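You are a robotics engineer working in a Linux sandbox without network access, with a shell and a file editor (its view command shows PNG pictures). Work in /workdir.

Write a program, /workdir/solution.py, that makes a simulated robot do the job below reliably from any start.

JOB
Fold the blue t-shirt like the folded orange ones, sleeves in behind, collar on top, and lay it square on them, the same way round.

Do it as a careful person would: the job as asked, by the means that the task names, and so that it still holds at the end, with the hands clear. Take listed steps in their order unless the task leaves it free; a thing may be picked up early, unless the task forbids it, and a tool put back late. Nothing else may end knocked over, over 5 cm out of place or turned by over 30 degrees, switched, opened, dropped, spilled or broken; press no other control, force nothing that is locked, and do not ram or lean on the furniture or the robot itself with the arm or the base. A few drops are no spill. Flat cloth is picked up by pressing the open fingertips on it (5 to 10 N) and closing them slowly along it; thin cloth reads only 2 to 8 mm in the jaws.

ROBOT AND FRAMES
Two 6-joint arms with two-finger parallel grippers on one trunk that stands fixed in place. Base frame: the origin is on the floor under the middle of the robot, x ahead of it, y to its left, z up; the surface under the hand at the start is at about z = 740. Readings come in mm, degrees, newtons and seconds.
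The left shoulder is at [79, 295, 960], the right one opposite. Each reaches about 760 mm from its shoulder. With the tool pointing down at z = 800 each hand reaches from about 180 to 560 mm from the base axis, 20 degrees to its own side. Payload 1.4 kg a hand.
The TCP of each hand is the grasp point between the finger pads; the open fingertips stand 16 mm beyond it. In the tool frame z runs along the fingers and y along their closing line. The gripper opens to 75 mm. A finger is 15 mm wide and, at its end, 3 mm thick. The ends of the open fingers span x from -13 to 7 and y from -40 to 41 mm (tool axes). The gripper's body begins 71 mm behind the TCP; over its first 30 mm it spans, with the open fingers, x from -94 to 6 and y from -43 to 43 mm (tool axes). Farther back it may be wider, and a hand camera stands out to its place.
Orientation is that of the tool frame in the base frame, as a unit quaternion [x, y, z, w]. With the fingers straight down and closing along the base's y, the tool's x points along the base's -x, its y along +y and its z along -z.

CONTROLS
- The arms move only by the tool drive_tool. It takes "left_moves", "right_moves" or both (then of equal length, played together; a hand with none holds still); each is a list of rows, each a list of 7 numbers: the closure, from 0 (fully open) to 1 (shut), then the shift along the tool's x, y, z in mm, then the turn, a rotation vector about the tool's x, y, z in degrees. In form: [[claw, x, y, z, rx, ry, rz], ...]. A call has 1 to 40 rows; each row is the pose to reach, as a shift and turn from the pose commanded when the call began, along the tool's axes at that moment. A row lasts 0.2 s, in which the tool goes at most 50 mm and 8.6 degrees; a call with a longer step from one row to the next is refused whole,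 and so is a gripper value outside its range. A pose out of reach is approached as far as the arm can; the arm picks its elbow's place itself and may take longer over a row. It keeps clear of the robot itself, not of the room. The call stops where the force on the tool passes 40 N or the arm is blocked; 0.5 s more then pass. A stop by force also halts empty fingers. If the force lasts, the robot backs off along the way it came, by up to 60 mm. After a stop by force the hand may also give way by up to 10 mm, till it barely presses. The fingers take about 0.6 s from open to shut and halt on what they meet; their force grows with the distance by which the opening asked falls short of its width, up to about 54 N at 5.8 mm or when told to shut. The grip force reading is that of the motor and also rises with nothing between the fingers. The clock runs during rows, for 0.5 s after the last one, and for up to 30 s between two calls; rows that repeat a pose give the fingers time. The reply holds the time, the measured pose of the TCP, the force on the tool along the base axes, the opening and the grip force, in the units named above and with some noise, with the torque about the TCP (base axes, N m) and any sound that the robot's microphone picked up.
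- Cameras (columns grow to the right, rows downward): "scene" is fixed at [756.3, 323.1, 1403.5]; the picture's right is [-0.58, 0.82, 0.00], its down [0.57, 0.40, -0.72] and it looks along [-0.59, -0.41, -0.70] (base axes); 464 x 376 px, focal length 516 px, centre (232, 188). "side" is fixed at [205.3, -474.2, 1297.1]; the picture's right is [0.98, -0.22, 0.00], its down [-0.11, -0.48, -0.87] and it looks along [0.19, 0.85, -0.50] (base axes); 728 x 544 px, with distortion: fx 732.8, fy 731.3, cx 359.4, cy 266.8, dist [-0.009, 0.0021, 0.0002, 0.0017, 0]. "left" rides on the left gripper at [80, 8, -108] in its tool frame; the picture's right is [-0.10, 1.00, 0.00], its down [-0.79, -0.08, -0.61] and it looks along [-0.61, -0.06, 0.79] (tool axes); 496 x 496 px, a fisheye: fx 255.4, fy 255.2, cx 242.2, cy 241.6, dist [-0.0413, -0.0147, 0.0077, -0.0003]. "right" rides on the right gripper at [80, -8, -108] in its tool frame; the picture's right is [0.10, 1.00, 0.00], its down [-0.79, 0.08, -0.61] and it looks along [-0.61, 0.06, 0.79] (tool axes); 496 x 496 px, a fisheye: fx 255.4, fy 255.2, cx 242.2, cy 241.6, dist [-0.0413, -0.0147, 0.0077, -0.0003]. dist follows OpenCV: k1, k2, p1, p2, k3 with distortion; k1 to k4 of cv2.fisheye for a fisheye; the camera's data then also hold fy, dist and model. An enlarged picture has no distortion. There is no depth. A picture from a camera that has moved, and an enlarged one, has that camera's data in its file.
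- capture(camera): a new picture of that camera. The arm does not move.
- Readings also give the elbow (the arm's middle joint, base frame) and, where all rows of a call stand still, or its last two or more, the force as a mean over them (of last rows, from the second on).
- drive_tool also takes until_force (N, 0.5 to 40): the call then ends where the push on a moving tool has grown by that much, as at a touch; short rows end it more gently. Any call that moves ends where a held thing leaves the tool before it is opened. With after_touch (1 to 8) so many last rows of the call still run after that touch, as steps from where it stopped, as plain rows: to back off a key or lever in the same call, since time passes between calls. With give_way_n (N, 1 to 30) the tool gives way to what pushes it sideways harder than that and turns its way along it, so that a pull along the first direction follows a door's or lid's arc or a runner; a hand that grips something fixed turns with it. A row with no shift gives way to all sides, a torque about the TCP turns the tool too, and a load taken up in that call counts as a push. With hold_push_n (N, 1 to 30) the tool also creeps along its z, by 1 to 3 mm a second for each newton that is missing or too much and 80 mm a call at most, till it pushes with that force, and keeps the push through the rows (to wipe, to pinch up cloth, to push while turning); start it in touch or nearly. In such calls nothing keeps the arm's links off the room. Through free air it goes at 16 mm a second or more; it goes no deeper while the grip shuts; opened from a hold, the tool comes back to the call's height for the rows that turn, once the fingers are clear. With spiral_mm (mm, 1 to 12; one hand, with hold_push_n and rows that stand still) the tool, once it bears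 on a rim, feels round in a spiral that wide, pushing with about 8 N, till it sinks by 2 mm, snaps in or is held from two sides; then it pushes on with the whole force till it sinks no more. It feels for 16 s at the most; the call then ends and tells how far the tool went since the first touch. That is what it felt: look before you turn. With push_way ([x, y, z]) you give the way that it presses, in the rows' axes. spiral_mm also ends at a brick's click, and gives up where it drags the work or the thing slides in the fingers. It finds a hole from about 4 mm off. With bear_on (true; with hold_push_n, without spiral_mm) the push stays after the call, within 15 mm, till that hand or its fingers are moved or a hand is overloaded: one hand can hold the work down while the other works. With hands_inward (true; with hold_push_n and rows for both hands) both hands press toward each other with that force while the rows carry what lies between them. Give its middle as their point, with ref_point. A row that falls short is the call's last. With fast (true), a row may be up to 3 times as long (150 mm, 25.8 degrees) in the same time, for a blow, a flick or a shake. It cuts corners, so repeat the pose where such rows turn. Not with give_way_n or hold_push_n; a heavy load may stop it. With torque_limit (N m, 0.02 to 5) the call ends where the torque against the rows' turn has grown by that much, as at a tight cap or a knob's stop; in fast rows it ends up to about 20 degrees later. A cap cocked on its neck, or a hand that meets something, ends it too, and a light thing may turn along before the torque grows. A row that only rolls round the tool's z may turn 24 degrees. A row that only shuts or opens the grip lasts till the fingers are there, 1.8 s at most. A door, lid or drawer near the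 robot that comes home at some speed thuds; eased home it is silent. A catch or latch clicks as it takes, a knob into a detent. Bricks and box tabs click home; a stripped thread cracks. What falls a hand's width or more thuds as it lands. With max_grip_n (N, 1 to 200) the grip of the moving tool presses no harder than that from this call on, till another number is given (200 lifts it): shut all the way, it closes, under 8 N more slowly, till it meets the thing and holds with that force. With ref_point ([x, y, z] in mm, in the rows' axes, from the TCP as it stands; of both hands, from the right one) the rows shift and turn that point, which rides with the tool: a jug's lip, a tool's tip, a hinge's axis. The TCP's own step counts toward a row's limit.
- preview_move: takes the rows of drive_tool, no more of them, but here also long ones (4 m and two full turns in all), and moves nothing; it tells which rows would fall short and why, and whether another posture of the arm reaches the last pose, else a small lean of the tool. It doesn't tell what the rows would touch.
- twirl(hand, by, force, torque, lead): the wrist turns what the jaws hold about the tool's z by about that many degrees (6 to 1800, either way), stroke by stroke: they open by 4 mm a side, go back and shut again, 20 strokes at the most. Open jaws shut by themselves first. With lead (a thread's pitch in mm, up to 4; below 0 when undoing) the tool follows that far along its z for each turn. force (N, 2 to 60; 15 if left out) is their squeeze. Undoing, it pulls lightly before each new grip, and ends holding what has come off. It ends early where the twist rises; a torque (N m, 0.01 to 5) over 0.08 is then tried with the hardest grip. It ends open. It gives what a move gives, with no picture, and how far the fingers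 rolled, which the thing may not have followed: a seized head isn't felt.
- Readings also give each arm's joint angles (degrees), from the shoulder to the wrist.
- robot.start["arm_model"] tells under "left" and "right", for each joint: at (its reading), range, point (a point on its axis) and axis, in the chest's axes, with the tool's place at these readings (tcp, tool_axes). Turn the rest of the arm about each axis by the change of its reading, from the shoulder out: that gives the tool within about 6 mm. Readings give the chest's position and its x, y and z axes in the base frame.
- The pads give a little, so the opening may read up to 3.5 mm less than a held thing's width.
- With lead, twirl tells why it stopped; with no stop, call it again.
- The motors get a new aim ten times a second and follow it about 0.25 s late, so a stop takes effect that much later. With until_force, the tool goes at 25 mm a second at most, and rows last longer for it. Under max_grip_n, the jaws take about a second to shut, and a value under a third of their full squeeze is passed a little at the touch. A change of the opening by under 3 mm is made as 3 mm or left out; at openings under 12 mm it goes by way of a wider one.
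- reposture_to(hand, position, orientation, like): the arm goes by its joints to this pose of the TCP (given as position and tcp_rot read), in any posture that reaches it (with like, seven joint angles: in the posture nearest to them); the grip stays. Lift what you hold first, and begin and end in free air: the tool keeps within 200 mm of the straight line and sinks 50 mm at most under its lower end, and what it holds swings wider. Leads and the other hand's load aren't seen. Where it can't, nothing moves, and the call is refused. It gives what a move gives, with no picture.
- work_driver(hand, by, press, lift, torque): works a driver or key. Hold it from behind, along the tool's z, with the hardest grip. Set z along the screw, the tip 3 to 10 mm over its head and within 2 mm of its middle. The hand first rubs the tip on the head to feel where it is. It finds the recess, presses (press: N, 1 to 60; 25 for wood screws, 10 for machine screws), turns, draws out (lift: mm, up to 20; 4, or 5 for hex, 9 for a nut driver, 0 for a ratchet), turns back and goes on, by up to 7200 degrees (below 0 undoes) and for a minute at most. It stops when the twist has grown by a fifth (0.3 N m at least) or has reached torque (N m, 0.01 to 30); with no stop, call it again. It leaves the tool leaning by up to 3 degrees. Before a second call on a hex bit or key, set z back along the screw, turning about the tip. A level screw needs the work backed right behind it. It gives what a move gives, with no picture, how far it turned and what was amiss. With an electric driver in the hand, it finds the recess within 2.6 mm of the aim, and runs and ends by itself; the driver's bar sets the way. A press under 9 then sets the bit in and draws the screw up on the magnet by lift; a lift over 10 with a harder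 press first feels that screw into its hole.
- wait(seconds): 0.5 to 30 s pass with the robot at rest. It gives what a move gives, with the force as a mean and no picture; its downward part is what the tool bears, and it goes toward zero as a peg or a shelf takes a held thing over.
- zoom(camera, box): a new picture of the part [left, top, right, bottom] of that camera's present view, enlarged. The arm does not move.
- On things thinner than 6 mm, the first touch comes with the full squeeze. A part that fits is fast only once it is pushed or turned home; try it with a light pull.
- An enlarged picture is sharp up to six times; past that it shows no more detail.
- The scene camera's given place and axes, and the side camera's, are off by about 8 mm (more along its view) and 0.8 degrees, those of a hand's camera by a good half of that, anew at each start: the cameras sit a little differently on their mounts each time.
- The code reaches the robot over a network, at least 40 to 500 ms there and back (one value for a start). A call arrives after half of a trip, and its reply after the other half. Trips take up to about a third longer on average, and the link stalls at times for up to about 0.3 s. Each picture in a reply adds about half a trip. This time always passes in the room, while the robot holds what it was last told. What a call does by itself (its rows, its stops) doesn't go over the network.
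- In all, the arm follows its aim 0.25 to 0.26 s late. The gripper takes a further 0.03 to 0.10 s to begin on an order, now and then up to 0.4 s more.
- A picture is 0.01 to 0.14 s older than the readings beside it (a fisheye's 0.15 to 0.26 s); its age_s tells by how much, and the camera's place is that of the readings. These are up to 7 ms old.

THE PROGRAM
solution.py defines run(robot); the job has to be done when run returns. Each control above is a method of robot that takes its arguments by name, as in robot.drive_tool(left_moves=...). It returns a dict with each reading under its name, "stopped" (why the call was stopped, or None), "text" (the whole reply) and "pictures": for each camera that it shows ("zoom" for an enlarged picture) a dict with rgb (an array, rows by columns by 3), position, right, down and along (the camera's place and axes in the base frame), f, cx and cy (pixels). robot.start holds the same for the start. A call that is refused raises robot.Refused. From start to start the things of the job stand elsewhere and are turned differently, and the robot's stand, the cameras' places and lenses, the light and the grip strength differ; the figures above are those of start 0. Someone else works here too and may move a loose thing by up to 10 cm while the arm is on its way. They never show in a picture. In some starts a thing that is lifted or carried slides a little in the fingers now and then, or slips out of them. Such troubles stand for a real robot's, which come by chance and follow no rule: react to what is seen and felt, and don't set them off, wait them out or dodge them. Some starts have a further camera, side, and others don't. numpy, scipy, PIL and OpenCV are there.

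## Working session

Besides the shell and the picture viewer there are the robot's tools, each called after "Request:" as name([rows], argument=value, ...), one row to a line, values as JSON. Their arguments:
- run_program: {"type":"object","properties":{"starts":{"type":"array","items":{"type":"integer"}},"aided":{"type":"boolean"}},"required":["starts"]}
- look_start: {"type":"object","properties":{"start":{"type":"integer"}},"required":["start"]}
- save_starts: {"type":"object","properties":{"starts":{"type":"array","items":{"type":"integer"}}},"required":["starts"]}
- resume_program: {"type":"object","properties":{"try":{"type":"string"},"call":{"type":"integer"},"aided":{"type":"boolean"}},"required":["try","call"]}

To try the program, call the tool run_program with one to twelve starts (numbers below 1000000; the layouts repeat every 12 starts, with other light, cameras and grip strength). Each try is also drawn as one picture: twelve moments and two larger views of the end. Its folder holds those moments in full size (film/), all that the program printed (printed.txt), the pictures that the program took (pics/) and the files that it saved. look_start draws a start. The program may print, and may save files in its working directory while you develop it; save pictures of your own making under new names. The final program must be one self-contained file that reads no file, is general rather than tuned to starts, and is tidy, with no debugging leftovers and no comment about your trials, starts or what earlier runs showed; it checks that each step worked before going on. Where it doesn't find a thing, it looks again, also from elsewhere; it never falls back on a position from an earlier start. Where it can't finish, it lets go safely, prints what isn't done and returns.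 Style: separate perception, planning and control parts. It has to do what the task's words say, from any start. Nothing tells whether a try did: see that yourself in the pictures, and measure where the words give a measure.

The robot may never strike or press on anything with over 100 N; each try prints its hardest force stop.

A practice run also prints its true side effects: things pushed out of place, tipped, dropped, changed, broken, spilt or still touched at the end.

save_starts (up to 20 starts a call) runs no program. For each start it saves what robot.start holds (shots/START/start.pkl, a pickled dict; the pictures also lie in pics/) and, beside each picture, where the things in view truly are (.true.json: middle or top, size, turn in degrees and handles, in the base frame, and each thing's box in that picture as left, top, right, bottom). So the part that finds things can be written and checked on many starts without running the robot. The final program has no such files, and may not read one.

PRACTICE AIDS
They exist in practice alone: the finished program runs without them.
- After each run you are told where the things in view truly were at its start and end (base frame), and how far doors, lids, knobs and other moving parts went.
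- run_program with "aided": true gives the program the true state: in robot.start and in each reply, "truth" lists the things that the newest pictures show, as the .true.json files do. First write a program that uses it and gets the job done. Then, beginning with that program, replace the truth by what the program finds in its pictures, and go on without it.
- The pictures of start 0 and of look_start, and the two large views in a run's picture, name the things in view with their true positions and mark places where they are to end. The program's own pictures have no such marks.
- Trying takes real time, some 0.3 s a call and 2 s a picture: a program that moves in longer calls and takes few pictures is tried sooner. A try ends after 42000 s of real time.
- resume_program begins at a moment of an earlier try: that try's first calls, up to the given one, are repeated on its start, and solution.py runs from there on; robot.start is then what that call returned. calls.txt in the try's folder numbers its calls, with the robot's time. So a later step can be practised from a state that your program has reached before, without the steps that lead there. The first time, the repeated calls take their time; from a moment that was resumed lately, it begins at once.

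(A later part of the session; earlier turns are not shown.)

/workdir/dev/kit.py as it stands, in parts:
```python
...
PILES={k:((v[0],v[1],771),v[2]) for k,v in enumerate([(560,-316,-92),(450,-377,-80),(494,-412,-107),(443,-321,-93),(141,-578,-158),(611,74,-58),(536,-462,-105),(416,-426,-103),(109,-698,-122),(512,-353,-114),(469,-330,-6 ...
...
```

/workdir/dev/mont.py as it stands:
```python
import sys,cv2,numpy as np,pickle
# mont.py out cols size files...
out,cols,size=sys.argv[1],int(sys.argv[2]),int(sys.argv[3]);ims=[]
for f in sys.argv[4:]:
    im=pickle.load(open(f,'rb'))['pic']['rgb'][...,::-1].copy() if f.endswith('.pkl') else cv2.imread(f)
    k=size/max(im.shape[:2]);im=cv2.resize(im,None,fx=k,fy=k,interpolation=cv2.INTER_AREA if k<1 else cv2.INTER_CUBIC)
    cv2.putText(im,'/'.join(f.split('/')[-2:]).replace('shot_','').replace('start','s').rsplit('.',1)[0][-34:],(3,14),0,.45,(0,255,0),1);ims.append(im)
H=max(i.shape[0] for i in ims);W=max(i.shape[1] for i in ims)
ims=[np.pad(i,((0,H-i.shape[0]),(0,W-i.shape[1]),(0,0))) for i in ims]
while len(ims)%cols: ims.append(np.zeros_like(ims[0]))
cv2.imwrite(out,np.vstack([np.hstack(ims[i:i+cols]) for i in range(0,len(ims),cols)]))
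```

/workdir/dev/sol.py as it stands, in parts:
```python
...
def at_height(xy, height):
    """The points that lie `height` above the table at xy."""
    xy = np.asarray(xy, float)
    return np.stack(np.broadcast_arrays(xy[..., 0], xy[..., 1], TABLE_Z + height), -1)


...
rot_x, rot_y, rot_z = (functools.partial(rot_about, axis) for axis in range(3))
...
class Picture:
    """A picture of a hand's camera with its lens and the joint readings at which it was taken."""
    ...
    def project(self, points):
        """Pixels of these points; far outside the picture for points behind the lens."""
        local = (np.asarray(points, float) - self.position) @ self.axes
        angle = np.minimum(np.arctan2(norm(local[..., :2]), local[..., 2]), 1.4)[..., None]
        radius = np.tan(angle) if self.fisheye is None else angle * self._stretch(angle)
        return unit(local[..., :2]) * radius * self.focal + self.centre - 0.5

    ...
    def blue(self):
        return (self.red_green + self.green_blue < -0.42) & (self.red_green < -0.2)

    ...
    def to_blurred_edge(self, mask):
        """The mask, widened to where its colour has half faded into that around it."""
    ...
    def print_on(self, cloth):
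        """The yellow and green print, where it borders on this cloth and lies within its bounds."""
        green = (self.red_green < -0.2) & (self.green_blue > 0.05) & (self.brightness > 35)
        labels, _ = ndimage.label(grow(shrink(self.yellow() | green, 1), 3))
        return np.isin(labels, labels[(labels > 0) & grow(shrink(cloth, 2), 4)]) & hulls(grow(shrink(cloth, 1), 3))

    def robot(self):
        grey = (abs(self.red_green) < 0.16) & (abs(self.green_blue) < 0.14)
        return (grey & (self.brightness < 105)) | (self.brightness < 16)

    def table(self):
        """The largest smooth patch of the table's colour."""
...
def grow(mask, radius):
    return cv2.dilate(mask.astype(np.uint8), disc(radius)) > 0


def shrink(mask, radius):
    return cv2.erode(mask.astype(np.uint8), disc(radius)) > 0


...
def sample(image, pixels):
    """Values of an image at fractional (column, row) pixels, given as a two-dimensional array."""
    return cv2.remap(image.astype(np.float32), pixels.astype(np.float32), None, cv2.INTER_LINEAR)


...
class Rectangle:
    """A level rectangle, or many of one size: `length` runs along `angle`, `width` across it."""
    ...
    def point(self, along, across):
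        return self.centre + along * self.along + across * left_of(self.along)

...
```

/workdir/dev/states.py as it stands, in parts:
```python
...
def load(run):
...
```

Request:
run_program(starts=[24,25,26,27,28,29,30,31,32,33,34,35], aided=true)

```text
start 24: the program ran to its end; ended at 90 s after 114 calls; force stops 0; side effects: none; picture: runs/017_start24/film.png
truly, at the start (base frame, mm): blue t-shirt middle [490.0, 77.0, 766.0], its own corners (two of the hem, then the upper outer ends) [[435.0, 53.0, 746.0], [461.0, 100.0, 742.0], [500.0, 44.0, 741.0], [487.0, 223.0, 747.0]], the middle of its top edge [529.0, 116.0, 742.0], 20% lying open; folded orange t-shirt middle [559.0, -316.0, 771.0], turned -92.0 degrees; folded orange t-shirt middle [557.0, -315.0, 750.0], turned -95.0 degrees
truly, at the end (base frame, mm): blue t-shirt middle [490.0, 77.0, 766.0], its own corners (two of the hem, then the upper outer ends) [[435.0, 53.0, 746.0], [461.0, 100.0, 742.0], [500.0, 44.0, 741.0], [487.0, 223.0, 747.0]], the middle of its top edge [529.0, 116.0, 742.0], 20% lying open; folded orange t-shirt middle [559.0, -316.0, 771.0], turned -92.0 degrees; folded orange t-shirt middle [557.0, -315.0, 750.0], turned -95.0 degrees
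0 steps ['>> FAILED Traceback (most recent call last):\n']

start 25: the program ran to its end; ended at 71 s after 108 calls; force stops 0; side effects: none; picture: runs/017_start25/film.png
truly, at the start (base frame, mm): blue t-shirt middle [498.0, 130.0, 766.0], its own corners (two of the hem, then the upper outer ends) [[442.0, 109.0, 746.0], [471.0, 155.0, 742.0], [507.0, 96.0, 741.0], [504.0, 276.0, 747.0]], the middle of its top edge [540.0, 166.0, 742.0], 20% lying open; folded orange t-shirt middle [450.0, -377.0, 771.0], turned -80.0 degrees; folded orange t-shirt middle [450.0, -367.0, 750.0], turned -83.0 degrees
truly, at the end (base frame, mm): blue t-shirt middle [498.0, 130.0, 766.0], its own corners (two of the hem, then the upper outer ends) [[442.0, 109.0, 746.0], [471.0, 155.0, 742.0], [507.0, 96.0, 741.0], [504.0, 276.0, 747.0]], the middle of its top edge [540.0, 166.0, 742.0], 20% lying open; folded orange t-shirt middle [450.0, -377.0, 771.0], turned -80.0 degrees; folded orange t-shirt middle [450.0, -367.0, 750.0], turned -83.0 degrees
0 steps ['>> FAILED Traceback (most recent call last):\n']

start 26: the program ran to its end; ended at 62 s after 108 calls; force stops 0; side effects: none; picture: runs/017_start26/film.png
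truly, at the start (base frame, mm): blue t-shirt middle [445.0, -49.0, 766.0], its own corners (two of the hem, then the upper outer ends) [[386.0, -50.0, 746.0], [428.0, -17.0, 742.0], [442.0, -84.0, 741.0], [498.0, 87.0, 747.0]], the middle of its top edge [497.0, -29.0, 742.0], 20% lying open; folded orange t-shirt middle [494.0, -412.0, 771.0], turned -107.0 degrees; folded orange t-shirt middle [492.0, -409.0, 750.0], turned -110.0 degrees
truly, at the end (base frame, mm): blue t-shirt middle [445.0, -49.0, 766.0], its own corners (two of the hem, then the upper outer ends) [[386.0, -50.0, 746.0], [428.0, -17.0, 742.0], [442.0, -84.0, 741.0], [498.0, 87.0, 747.0]], the middle of its top edge [497.0, -29.0, 742.0], 20% lying open; folded orange t-shirt middle [494.0, -412.0, 771.0], turned -107.0 degrees; folded orange t-shirt middle [492.0, -409.0, 750.0], turned -110.0 degrees
0 steps ['>> FAILED Traceback (most recent call last):\n']

start 27: the program ran to its end; ended at 75 s after 114 calls; force stops 0; side effects: none; picture: runs/017_start27/film.png
truly, at the start (base frame, mm): blue t-shirt middle [553.0, 35.0, 766.0], its own corners (two of the hem, then the upper outer ends) [[507.0, -4.0, 746.0], [518.0, 49.0, 742.0], [572.0, 6.0, 741.0], [508.0, 174.0, 747.0]], the middle of its top edge [580.0, 83.0, 742.0], 20% lying open; folded orange t-shirt middle [443.0, -321.0, 771.0], turned -93.0 degrees; folded orange t-shirt middle [441.0, -320.0, 750.0], turned -96.0 degrees
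truly, at the end (base frame, mm): blue t-shirt middle [553.0, 35.0, 766.0], its own corners (two of the hem, then the upper outer ends) [[507.0, -4.0, 746.0], [518.0, 49.0, 742.0], [572.0, 6.0, 741.0], [508.0, 174.0, 747.0]], the middle of its top edge [580.0, 83.0, 742.0], 20% lying open; folded orange t-shirt middle [443.0, -321.0, 771.0], turned -93.0 degrees; folded orange t-shirt middle [441.0, -320.0, 750.0], turned -96.0 degrees
0 steps ['>> FAILED Traceback (most recent call last):\n']

start 28: the program ran to its end; ended at 29 s after 42 calls; force stops 0; side effects: none; picture: runs/017_start28/film.png
truly, at the start (base frame, mm): blue t-shirt middle [459.0, -356.0, 766.0], its own corners (two of the hem, then the upper outer ends) [[419.0, -313.0, 746.0], [472.0, -321.0, 742.0], [431.0, -377.0, 741.0], [596.0, -305.0, 747.0]], the middle of its top edge [509.0, -381.0, 742.0], 20% lying open; folded orange t-shirt middle [141.0, -578.0, 771.0], turned -158.0 degrees; folded orange t-shirt middle [146.0, -572.0, 750.0], turned -161.0 degrees
truly, at the end (base frame, mm): blue t-shirt middle [459.0, -356.0, 766.0], its own corners (two of the hem, then the upper outer ends) [[419.0, -313.0, 746.0], [472.0, -321.0, 742.0], [431.0, -377.0, 741.0], [596.0, -305.0, 747.0]], the middle of its top edge [509.0, -381.0, 742.0], 20% lying open; folded orange t-shirt middle [141.0, -578.0, 771.0], turned -158.0 degrees; folded orange t-shirt middle [146.0, -572.0, 750.0], turned -161.0 degrees
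0 steps ['>> FAILED Traceback (most recent call last):\n']

start 29: the program ran to its end; ended at 19 s after 24 calls; force stops 0; side effects: none; picture: runs/017_start29/film.png
truly, at the start (base frame, mm): blue t-shirt middle [392.0, 265.0, 766.0], its own corners (two of the hem, then the upper outer ends) [[383.0, 206.0, 746.0], [357.0, 253.0, 742.0], [425.0, 256.0, 741.0], [266.0, 339.0, 747.0]], the middle of its top edge [380.0, 319.0, 742.0], 20% lying open; folded orange t-shirt middle [611.0, 74.0, 771.0], turned -58.0 degrees; folded orange t-shirt middle [609.0, 73.0, 750.0], turned -61.0 degrees
truly, at the end (base frame, mm): blue t-shirt middle [392.0, 265.0, 766.0], its own corners (two of the hem, then the upper outer ends) [[383.0, 206.0, 746.0], [357.0, 253.0, 742.0], [425.0, 256.0, 741.0], [266.0, 339.0, 747.0]], the middle of its top edge [380.0, 319.0, 742.0], 20% lying open; folded orange t-shirt middle [611.0, 74.0, 771.0], turned -58.0 degrees; folded orange t-shirt middle [609.0, 73.0, 750.0], turned -61.0 degrees
0 steps ['>> FAILED Traceback (most recent call last):\n']

start 30: the program ran to its end; ended at 92 s after 114 calls; force stops 0; side effects: none; picture: runs/017_start30/film.png
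truly, at the start (base frame, mm): blue t-shirt middle [551.0, -87.0, 766.0], its own corners (two of the hem, then the upper outer ends) [[498.0, -113.0, 746.0], [521.0, -65.0, 742.0], [563.0, -120.0, 741.0], [541.0, 59.0, 747.0]], the middle of its top edge [589.0, -46.0, 742.0], 20% lying open; folded orange t-shirt middle [536.0, -462.0, 771.0], turned -105.0 degrees; folded orange t-shirt middle [534.0, -460.0, 750.0], turned -108.0 degrees
truly, at the end (base frame, mm): blue t-shirt middle [551.0, -87.0, 766.0], its own corners (two of the hem, then the upper outer ends) [[498.0, -113.0, 746.0], [521.0, -65.0, 742.0], [563.0, -120.0, 741.0], [541.0, 59.0, 747.0]], the middle of its top edge [589.0, -46.0, 742.0], 20% lying open
0 steps ['>> FAILED Traceback (most recent call last):\n']

start 31: the program ran to its end; ended at 103 s after 108 calls; force stops 0; side effects: none; picture: runs/017_start31/film.png
truly, at the start (base frame, mm): blue t-shirt middle [427.0, 49.0, 766.0], its own corners (two of the hem, then the upper outer ends) [[373.0, 24.0, 746.0], [397.0, 72.0, 742.0], [438.0, 16.0, 741.0], [419.0, 195.0, 747.0]], the middle of its top edge [465.0, 89.0, 742.0], 20% lying open
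truly, at the end (base frame, mm): blue t-shirt middle [427.0, 49.0, 766.0], its own corners (two of the hem, then the upper outer ends) [[373.0, 24.0, 746.0], [397.0, 72.0, 742.0], [438.0, 16.0, 741.0], [419.0, 195.0, 747.0]], the middle of its top edge [465.0, 89.0, 742.0], 20% lying open; folded orange t-shirt middle [416.0, -426.0, 771.0], turned -103.0 degrees; folded orange t-shirt middle [415.0, -426.0, 750.0], turned -106.0 degrees
0 steps ['>> FAILED Traceback (most recent call last):\n']

start 32: the program ran to its end; ended at 21 s after 30 calls; force stops 0; side effects: none; picture: runs/017_start32/film.png
truly, at the start (base frame, mm): blue t-shirt middle [281.0, -335.0, 766.0], its own corners (two of the hem, then the upper outer ends) [[235.0, -296.0, 746.0], [289.0, -298.0, 742.0], [256.0, -359.0, 741.0], [410.0, -266.0, 747.0]], the middle of its top edge [333.0, -352.0, 742.0], 20% lying open
truly, at the end (base frame, mm): blue t-shirt middle [281.0, -335.0, 766.0], its own corners (two of the hem, then the upper outer ends) [[235.0, -296.0, 746.0], [289.0, -298.0, 742.0], [256.0, -359.0, 741.0], [410.0, -266.0, 747.0]], the middle of its top edge [333.0, -352.0, 742.0], 20% lying open; folded orange t-shirt middle [109.0, -698.0, 771.0], turned -122.0 degrees; folded orange t-shirt middle [115.0, -691.0, 750.0], turned -125.0 degrees
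0 steps ['>> FAILED Traceback (most recent call last):\n']

start 33: the program ran to its end; ended at 72 s after 112 calls; force stops 0; side effects: none; picture: runs/017_start33/film.png
truly, at the start (base frame, mm): blue t-shirt middle [520.0, 70.0, 766.0], its own corners (two of the hem, then the upper outer ends) [[461.0, 64.0, 746.0], [500.0, 101.0, 742.0], [520.0, 35.0, 741.0], [562.0, 210.0, 747.0]], the middle of its top edge [570.0, 95.0, 742.0], 20% lying open; folded orange t-shirt middle [512.0, -353.0, 771.0], turned -114.0 degrees; folded orange t-shirt middle [511.0, -345.0, 750.0], turned -116.0 degrees
truly, at the end (base frame, mm): blue t-shirt middle [520.0, 70.0, 766.0], its own corners (two of the hem, then the upper outer ends) [[461.0, 64.0, 746.0], [500.0, 101.0, 742.0], [520.0, 35.0, 741.0], [562.0, 210.0, 747.0]], the middle of its top edge [570.0, 95.0, 742.0], 20% lying open; folded orange t-shirt middle [512.0, -353.0, 771.0], turned -114.0 degrees; folded orange t-shirt middle [511.0, -345.0, 750.0], turned -116.0 degrees
0 steps ['>> FAILED Traceback (most recent call last):\n']

start 34: the program ran to its end; ended at 74 s after 108 calls; force stops 0; side effects: none; picture: runs/017_start34/film.png
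truly, at the start (base frame, mm): blue t-shirt middle [499.0, 90.0, 766.0], its own corners (two of the hem, then the upper outer ends) [[454.0, 50.0, 746.0], [464.0, 103.0, 742.0], [519.0, 61.0, 741.0], [452.0, 228.0, 747.0]], the middle of its top edge [525.0, 139.0, 742.0], 20% lying open; folded orange t-shirt middle [469.0, -330.0, 771.0], turned -65.0 degrees; folded orange t-shirt middle [466.0, -327.0, 750.0], turned -68.0 degrees
truly, at the end (base frame, mm): blue t-shirt middle [499.0, 90.0, 766.0], its own corners (two of the hem, then the upper outer ends) [[454.0, 50.0, 746.0], [464.0, 103.0, 742.0], [519.0, 61.0, 741.0], [452.0, 228.0, 747.0]], the middle of its top edge [525.0, 139.0, 742.0], 20% lying open; folded orange t-shirt middle [469.0, -330.0, 771.0], turned -65.0 degrees; folded orange t-shirt middle [466.0, -327.0, 750.0], turned -68.0 degrees
0 steps ['>> FAILED Traceback (most recent call last):\n']

start 35: the program ran to its end; ended at 26 s after 42 calls; force stops 0; side effects: none; picture: runs/017_start35/film.png
truly, at the start (base frame, mm): blue t-shirt middle [500.0, 82.0, 766.0], its own corners (two of the hem, then the upper outer ends) [[446.0, 57.0, 746.0], [470.0, 105.0, 742.0], [511.0, 49.0, 741.0], [493.0, 228.0, 747.0]], the middle of its top edge [539.0, 122.0, 742.0], 20% lying open; folded orange t-shirt middle [569.0, -292.0, 771.0], turned -111.0 degrees
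truly, at the end (base frame, mm): blue t-shirt middle [500.0, 82.0, 766.0], its own corners (two of the hem, then the upper outer ends) [[446.0, 57.0, 746.0], [470.0, 105.0, 742.0], [511.0, 49.0, 741.0], [493.0, 228.0, 747.0]], the middle of its top edge [539.0, 122.0, 742.0], 20% lying open; folded orange t-shirt middle [569.0, -292.0, 771.0], turned -111.0 degrees; folded orange t-shirt middle [568.0, -286.0, 750.0], turned -114.0 degrees
0 steps ['>> FAILED Traceback (most recent call last):\n']
```

```bash
cd /workdir/runs; for s in 24 28 29 32 35; do echo == $s; grep -A14 '>> FAILED' 017_start$s/log.txt | tail -7 | cut -c1-200; grep '>> LOOK\|PREVIEW' 017_start$s/log.txt | cut -c1-250; done; python3 ../dev/mont.py /tmp/m.png 4 400 017_start{24,25,28,35}/top_0[12]*
```

```text
== 24
    self.look_at_pile(self.search(Picture.orange, PILED, pictures))
    ~~~~~~~~~~~~~~~~~^^^^^^^^^^^^^^^^^^^^^^^^^^^^^^^^^^^^^^^^^^^^^^
  File "/workdir/dev/trial.py", line 72, in look_at_pile
    def look_at_pile(s,*a): super().look_at_pile(*a);said('pile',rect(s.space.pile))
                            ~~~~~~~~~~~~~~~~~~~~^^^^
  File "/workdir/dev/sol.py", line 1650, in look_at_pile
    raise Failure("the pile of orange shirts was not found")
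>> LOOK 01_start_orange area 6218 print 143 cut False centre None {'top_z': 820.0, 'lies_open': 0.2}
>> LOOK 02_start_orange area 6706 print 181 cut False centre None {'top_z': 820.0, 'lies_open': 0.2}
>> LOOK 03_start_orange area 6718 print 168 cut False centre None {'top_z': 820.0, 'lies_open': 0.2}
== 28
    self.look_at_pile(self.search(Picture.orange, PILED, pictures))
    ~~~~~~~~~~~~~~~~~^^^^^^^^^^^^^^^^^^^^^^^^^^^^^^^^^^^^^^^^^^^^^^
  File "/workdir/dev/trial.py", line 72, in look_at_pile
    def look_at_pile(s,*a): super().look_at_pile(*a);said('pile',rect(s.space.pile))
                            ~~~~~~~~~~~~~~~~~~~~^^^^
  File "/workdir/dev/sol.py", line 1650, in look_at_pile
    raise Failure("the pile of orange shirts was not found")
>> LOOK 01_start_orange area 21912 print 7037 cut True centre [75, -565] {'top_z': 820.0, 'lies_open': 0.2}
>> LOOK 02_start_orange area 24000 print 7431 cut True centre [79, -559] {'top_z': 820.0, 'lies_open': 0.2}
>> LOOK 03_start_orange area 23337 print 7487 cut True centre [78, -560] {'top_z': 820.0, 'lies_open': 0.2}
== 29
    self.look_at_pile(self.search(Picture.orange, PILED, pictures))
                      ~~~~~~~~~~~^^^^^^^^^^^^^^^^^^^^^^^^^^^^^^^^^
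  File "/workdir/dev/sol.py", line 1615, in search
    raise Failure(f"nothing {colour.__name__} is on the table")
sol.Failure: nothing orange is on the table

>> END [{'name': 'blue t-shirt', 'centre': [392.0, 265.0, 766.0], 'corners': [[510.0, 202.0, 769.0], [422.0, 381.0, 743.0], [257.0, 331.0, 748.0], [356.0, 141.0, 745.0]], 'top_z': 820.0, 'own_corners'
== 32
    step, failures = step(), 0
                     ~~~~^^
  File "/workdir/dev/trial.py", line 79, in step
    if not a: s.store(name)
              ~~~~~~~^^^^^^
  File "/workdir/dev/trial.py", line 87, in timed
    store(name)
>> LOOK 01_start_orange area 14612 print 4575 cut False centre [59, -640] {'top_z': 820.0, 'lies_open': 0.2}
== 35
    self.look_at_pile(self.search(Picture.orange, PILED, pictures))
    ~~~~~~~~~~~~~~~~~^^^^^^^^^^^^^^^^^^^^^^^^^^^^^^^^^^^^^^^^^^^^^^
  File "/workdir/dev/trial.py", line 72, in look_at_pile
    def look_at_pile(s,*a): super().look_at_pile(*a);said('pile',rect(s.space.pile))
                            ~~~~~~~~~~~~~~~~~~~~^^^^
  File "/workdir/dev/sol.py", line 1650, in look_at_pile
    raise Failure("the pile of orange shirts was not found")
>> LOOK 01_start_orange area 13506 print 2043 cut False centre [515, -243] {'top_z': 820.0, 'lies_open': 0.2}
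>> LOOK 02_start_orange area 12762 print 2200 cut False centre [515, -242] {'top_z': 820.0, 'lies_open': 0.2}
>> LOOK 03_start_orange area 12862 print 2306 cut False centre [515, -241] {'top_z': 820.0, 'lies_open': 0.2}
```

View /tmp/m.png

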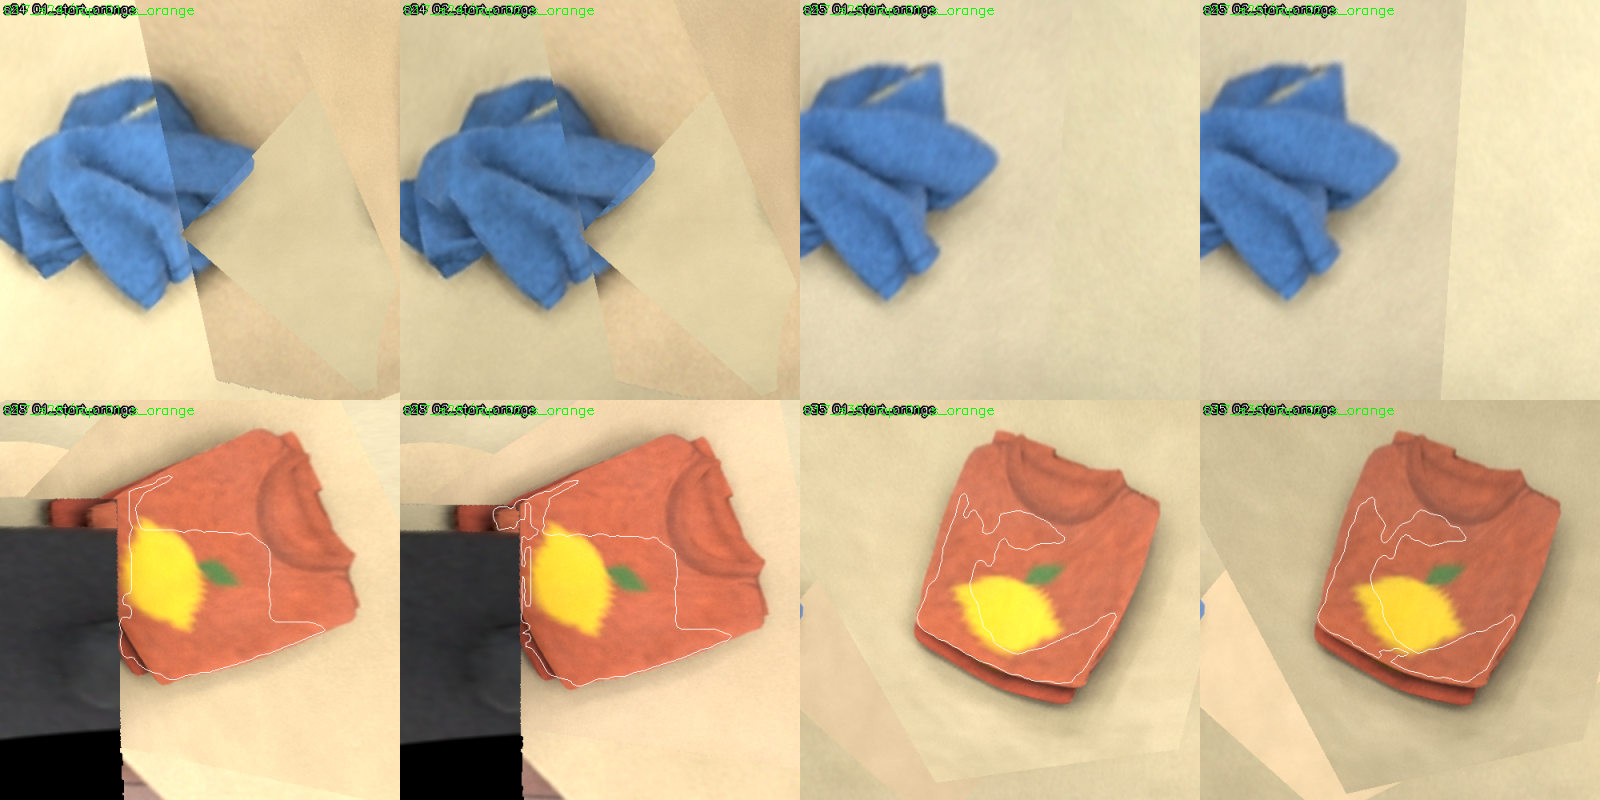

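```bash
cd /workdir; cat > dev/masks.py <<'E'
import sys;sys.path.insert(0,'/workdir/dev')
from trial import *
rows=[]
for f in sys.argv[2:]:
    d=pickle.load(open(f,'rb'));col=Picture.orange if 'orange' in f else Picture.blue;ims=[]
    for p in map(fat,d['pictures']):
        im=p.rgb[...,::-1].copy();c=col(p);pr=p.print_on(c);cl=shrink(grow(p.to_blurred_edge(c)|shrink(pr,1),2),2);hid=grow(shrink(p.robot()&~cl,2),4)
        for m,k in((c,(0,255,0)),(cl,(255,255,255)),(hid,(255,0,255))): cv2.drawContours(im,cv2.findContours(m.astype(np.uint8),cv2.RETR_LIST,cv2.CHAIN_APPROX_NONE)[0],-1,k,1)
        ims.append(cv2.resize(im,(400,400)))
    while len(ims)<4: ims.append(ims[0]*0)
    rows.append(np.hstack(ims))
cv2.imwrite(sys.argv[1],np.vstack(rows))
E
python3 dev/masks.py /tmp/m.png runs/017_start{24,28,35,32}/look_01*
```

```text
(no output)
```

View /tmp/m.png

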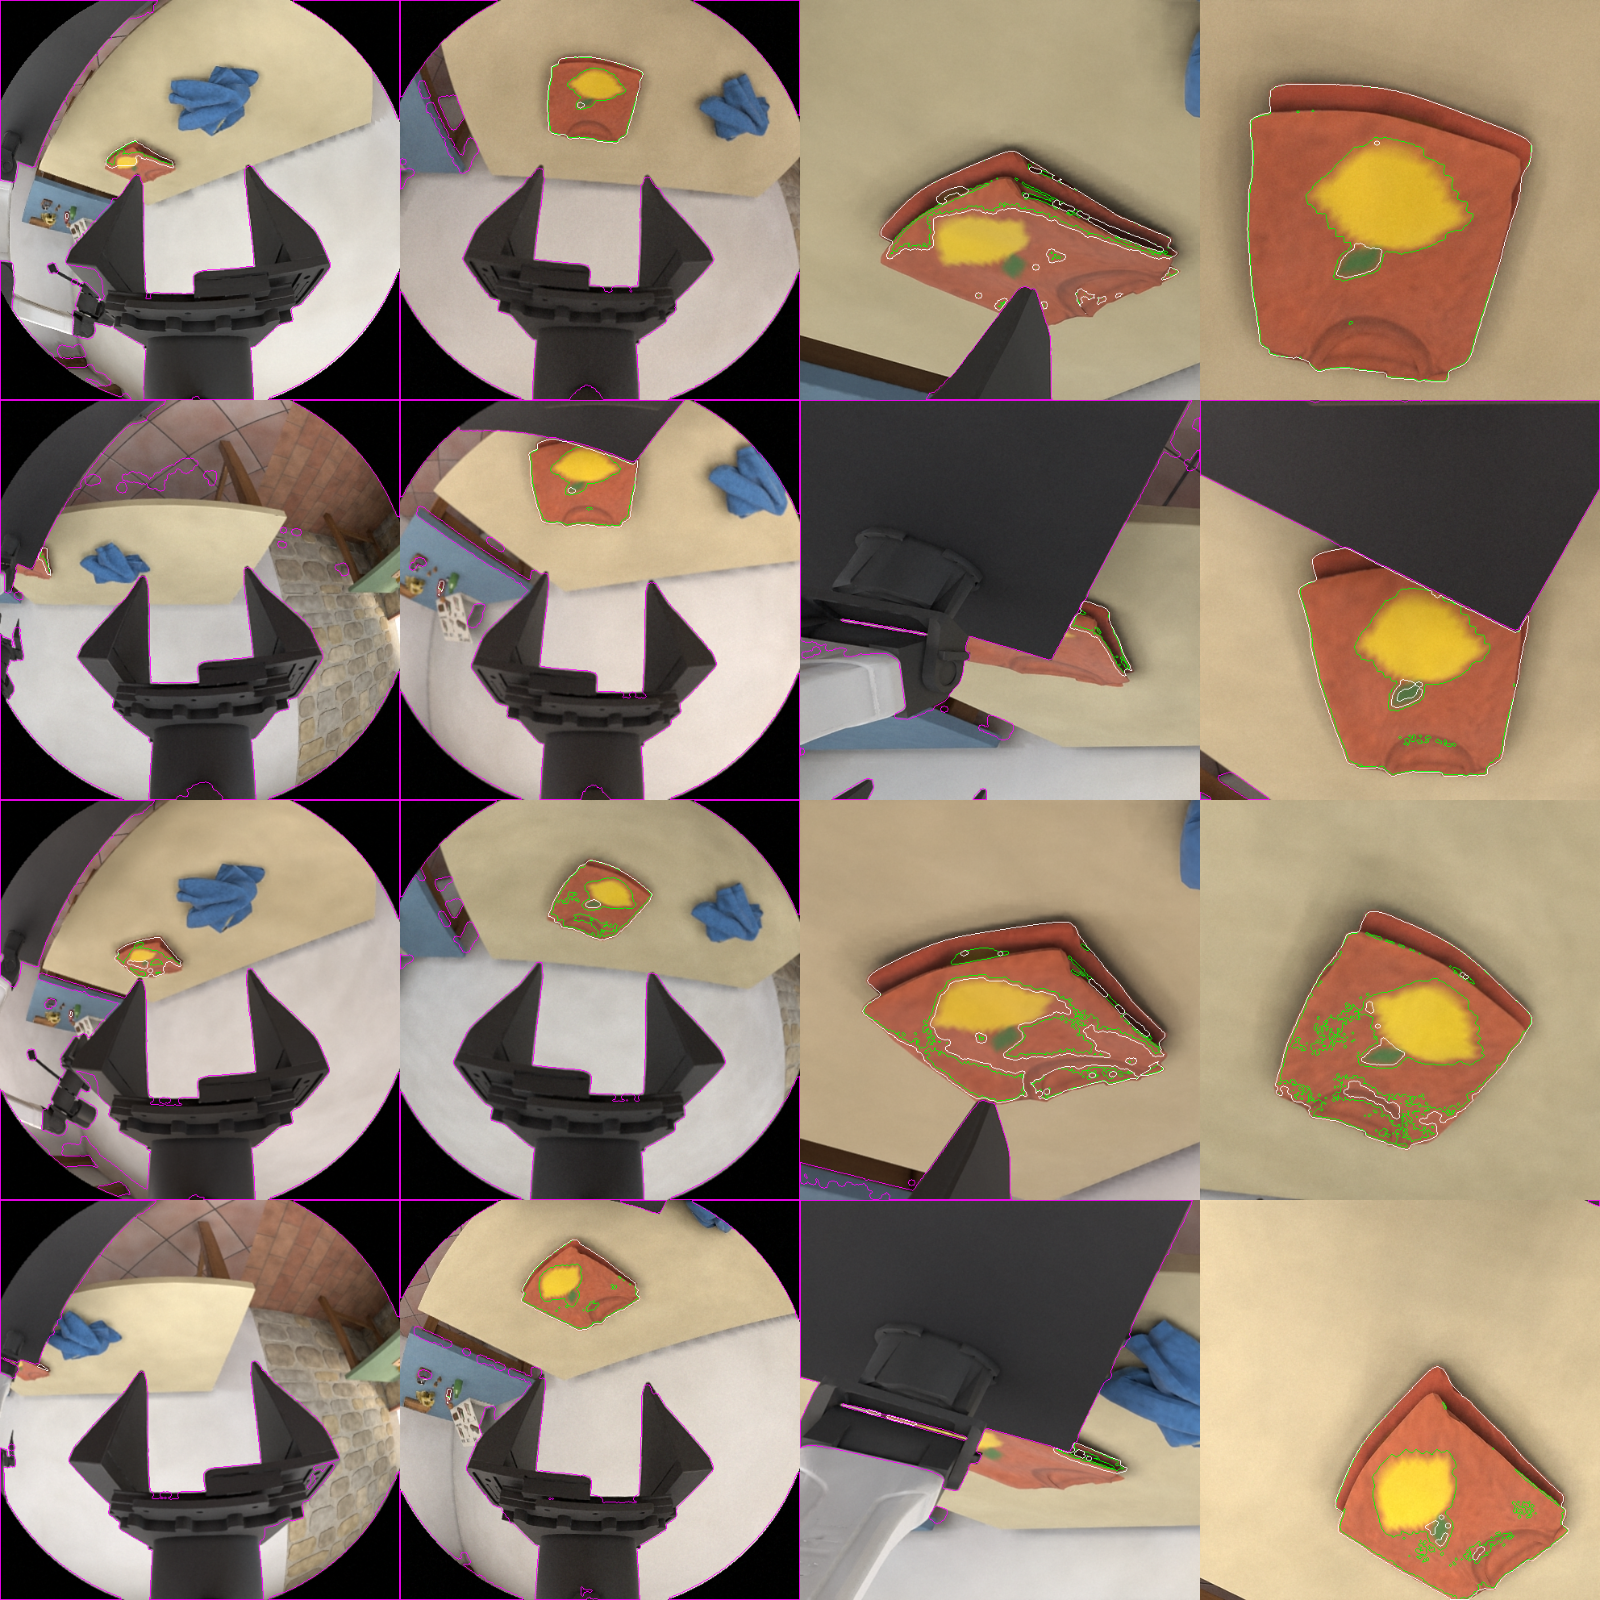

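```bash
cd /workdir; cat > /tmp/c1.py <<'E'
import sys,glob;sys.path.insert(0,'/workdir/dev')
from trial import *
import kit
for st in range(24,36):
    fs=sorted(glob.glob(f'/workdir/runs/017_start{st}/look_01*'))
    if not fs: continue
    d=pickle.load(open(fs[0],'rb'));c,yaw=kit.PILES[st%12];c=(rot_z(d['yaw'])@np.array(c))[:2];T=Rectangle(c-[12,0],yaw+90+d['yaw'],244,215)
    for p in map(fat,d['pictures']):
        uv=np.array([(a,b) for a in np.linspace(10,90,9) for b in np.linspace(-75,75,9)]);P=np.array([T.point(*x) for x in uv])
        px=p.project(at_height(P,41))[None];ok=sample(~p.robot(),px)[0]>.9
        t=p.table()
        if ok.sum()<20 or not t.any(): print(st,p.hand,'--');continue
        rg,gb=(sample(x,px)[0][ok] for x in(p.red_green,p.green_blue));trg,tgb=np.median(p.red_green[t]),np.median(p.green_blue[t])
        b=shrink(p.blue(),3)&grow(t,25)
        print(st,p.hand,'zoom' if p.fisheye is None else 'fish','table %.2f %.2f (%.2f..%.2f) br %d'%(trg,tgb,*np.percentile(p.red_green[t]-trg,[1,99]),np.median(p.brightness[t])),'orange rel',np.round(np.percentile(rg-trg,[10,50]),2).tolist(),np.round(np.median(gb-tgb),2),'blue rel',np.round([np.percentile((p.red_green-trg)[b],90),np.percentile((p.green_blue-tgb)[b],90)],2).tolist() if b.any() else '')
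E
python3 /tmp/c1.py
```

```text
24 left fish table 0.07 0.22 (-0.01..0.01) br 186 orange rel [0.14, 0.4] 0.0 blue rel [-0.4300000071525574, -0.5299999713897705]
24 right fish table 0.12 0.24 (-0.01..0.01) br 160 orange rel [0.48, 0.51] 0.08 blue rel [-0.41999998688697815, -0.5299999713897705]
24 left zoom table 0.08 0.23 (-0.02..0.01) br 161 orange rel [0.27, 0.42] -0.0 blue rel [-0.3700000047683716, -0.5099999904632568]
24 right zoom table 0.13 0.25 (-0.01..0.03) br 159 orange rel [0.47, 0.5] 0.07 blue rel 
25 left fish table 0.06 0.17 (-0.01..0.01) br 167 orange rel [0.39, 0.43] 0.03 blue rel [-0.4399999976158142, -0.5199999809265137]
25 right fish table 0.05 0.19 (-0.01..0.01) br 169 orange rel [0.45, 0.48] 0.08 blue rel [-0.41999998688697815, -0.5099999904632568]
26 left fish table 0.04 0.17 (-0.01..0.01) br 173 orange rel [0.36, 0.4] 0.02 blue rel [-0.44999998807907104, -0.5099999904632568]
26 right fish table 0.03 0.18 (-0.01..0.01) br 194 orange rel [0.43, 0.46] 0.06 blue rel [-0.4300000071525574, -0.5099999904632568]
27 left fish table 0.09 0.22 (-0.01..0.01) br 174 orange rel [0.4, 0.43] 0.04 blue rel [-0.41999998688697815, -0.5199999809265137]
27 right fish table 0.09 0.18 (-0.01..0.01) br 158 orange rel [0.45, 0.48] 0.06 blue rel [-0.4300000071525574, -0.5299999713897705]
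27 left zoom table 0.09 0.23 (-0.01..0.01) br 154 orange rel [0.41, 0.44] 0.03 blue rel 
27 right zoom table 0.09 0.19 (-0.01..0.02) br 144 orange rel [0.45, 0.48] 0.06 blue rel [-0.44999998807907104, -0.5]
28 left fish table 0.07 0.19 (-0.01..0.01) br 184 orange rel [0.29, 0.37] -0.01 blue rel [-0.4300000071525574, -0.5199999809265137]
28 right fish table 0.11 0.22 (-0.01..0.01) br 187 orange rel [0.46, 0.48] 0.08 blue rel [-0.4099999964237213, -0.5]
28 left zoom table 0.07 0.19 (-0.01..0.01) br 171 orange rel [0.33, 0.38] -0.0 blue rel 
28 right zoom table 0.11 0.23 (-0.01..0.02) br 176 orange rel [0.46, 0.48] 0.08 blue rel 
30 left fish table 0.07 0.23 (-0.01..0.01) br 180 orange rel [0.33, 0.4] 0.01 blue rel [-0.41999998688697815, -0.5199999809265137]
30 right fish table 0.05 0.22 (-0.01..0.01) br 141 orange rel [0.46, 0.48] 0.07 blue rel [-0.46000000834465027, -0.5400000214576721]
30 left zoom table 0.08 0.23 (-0.01..0.01) br 168 orange rel [0.36, 0.41] 0.02 blue rel 
30 right zoom table 0.06 0.22 (-0.01..0.02) br 148 orange rel [0.45, 0.47] 0.07 blue rel 
31 left fish table 0.06 0.23 (-0.01..0.01) br 171 orange rel [0.38, 0.41] 0.02 blue rel [-0.4399999976158142, -0.5199999809265137]
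31 right fish table 0.06 0.19 (-0.01..0.01) br 141 orange rel [0.44, 0.48] 0.07 blue rel [-0.4300000071525574, -0.5299999713897705]
32 left fish table 0.07 0.19 (-0.01..0.01) br 206 orange rel [0.33, 0.37] 0.0 blue rel [-0.41999998688697815, -0.5099999904632568]
32 right fish table 0.10 0.22 (-0.01..0.01) br 184 orange rel [0.46, 0.48] 0.09 blue rel [-0.36000001430511475, -0.4699999988079071]
32 left zoom table 0.07 0.19 (-0.01..0.01) br 190 orange rel [0.33, 0.38] 0.0 blue rel [-0.41999998688697815, -0.5099999904632568]
32 right zoom table 0.10 0.22 (-0.01..0.01) br 197 orange rel [0.45, 0.48] 0.09 blue rel 
33 left fish table 0.08 0.19 (-0.02..0.01) br 210 orange rel [0.27, 0.39] 0.02 blue rel [-0.4399999976158142, -0.5099999904632568]
33 right fish table 0.13 0.22 (-0.01..0.01) br 176 orange rel [0.45, 0.47] 0.07 blue rel [-0.4099999964237213, -0.5099999904632568]
33 left zoom table 0.08 0.20 (-0.01..0.01) br 211 orange rel [0.35, 0.41] 0.02 blue rel 
33 right zoom table 0.13 0.22 (-0.01..0.04) br 193 orange rel [0.44, 0.46] 0.07 blue rel 
34 left fish table 0.07 0.18 (-0.01..0.01) br 185 orange rel [0.4, 0.43] 0.04 blue rel [-0.4300000071525574, -0.5099999904632568]
34 right fish table 0.07 0.20 (-0.01..0.01) br 194 orange rel [0.4, 0.46] 0.07 blue rel [-0.4300000071525574, -0.5099999904632568]
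35 left fish table 0.11 0.23 (-0.01..0.01) br 172 orange rel [0.16, 0.41] 0.01 blue rel [-0.4399999976158142, -0.5400000214576721]
35 right fish table 0.08 0.22 (-0.01..0.01) br 161 orange rel [0.28, 0.47] 0.06 blue rel [-0.4300000071525574, -0.5299999713897705]
35 left zoom table 0.12 0.22 (-0.01..0.03) br 163 orange rel [0.35, 0.42] 0.01 blue rel [-0.3799999952316284, -0.5099999904632568]
35 right zoom table 0.08 0.23 (-0.01..0.03) br 167 orange rel [0.43, 0.47] 0.05 blue rel 
```

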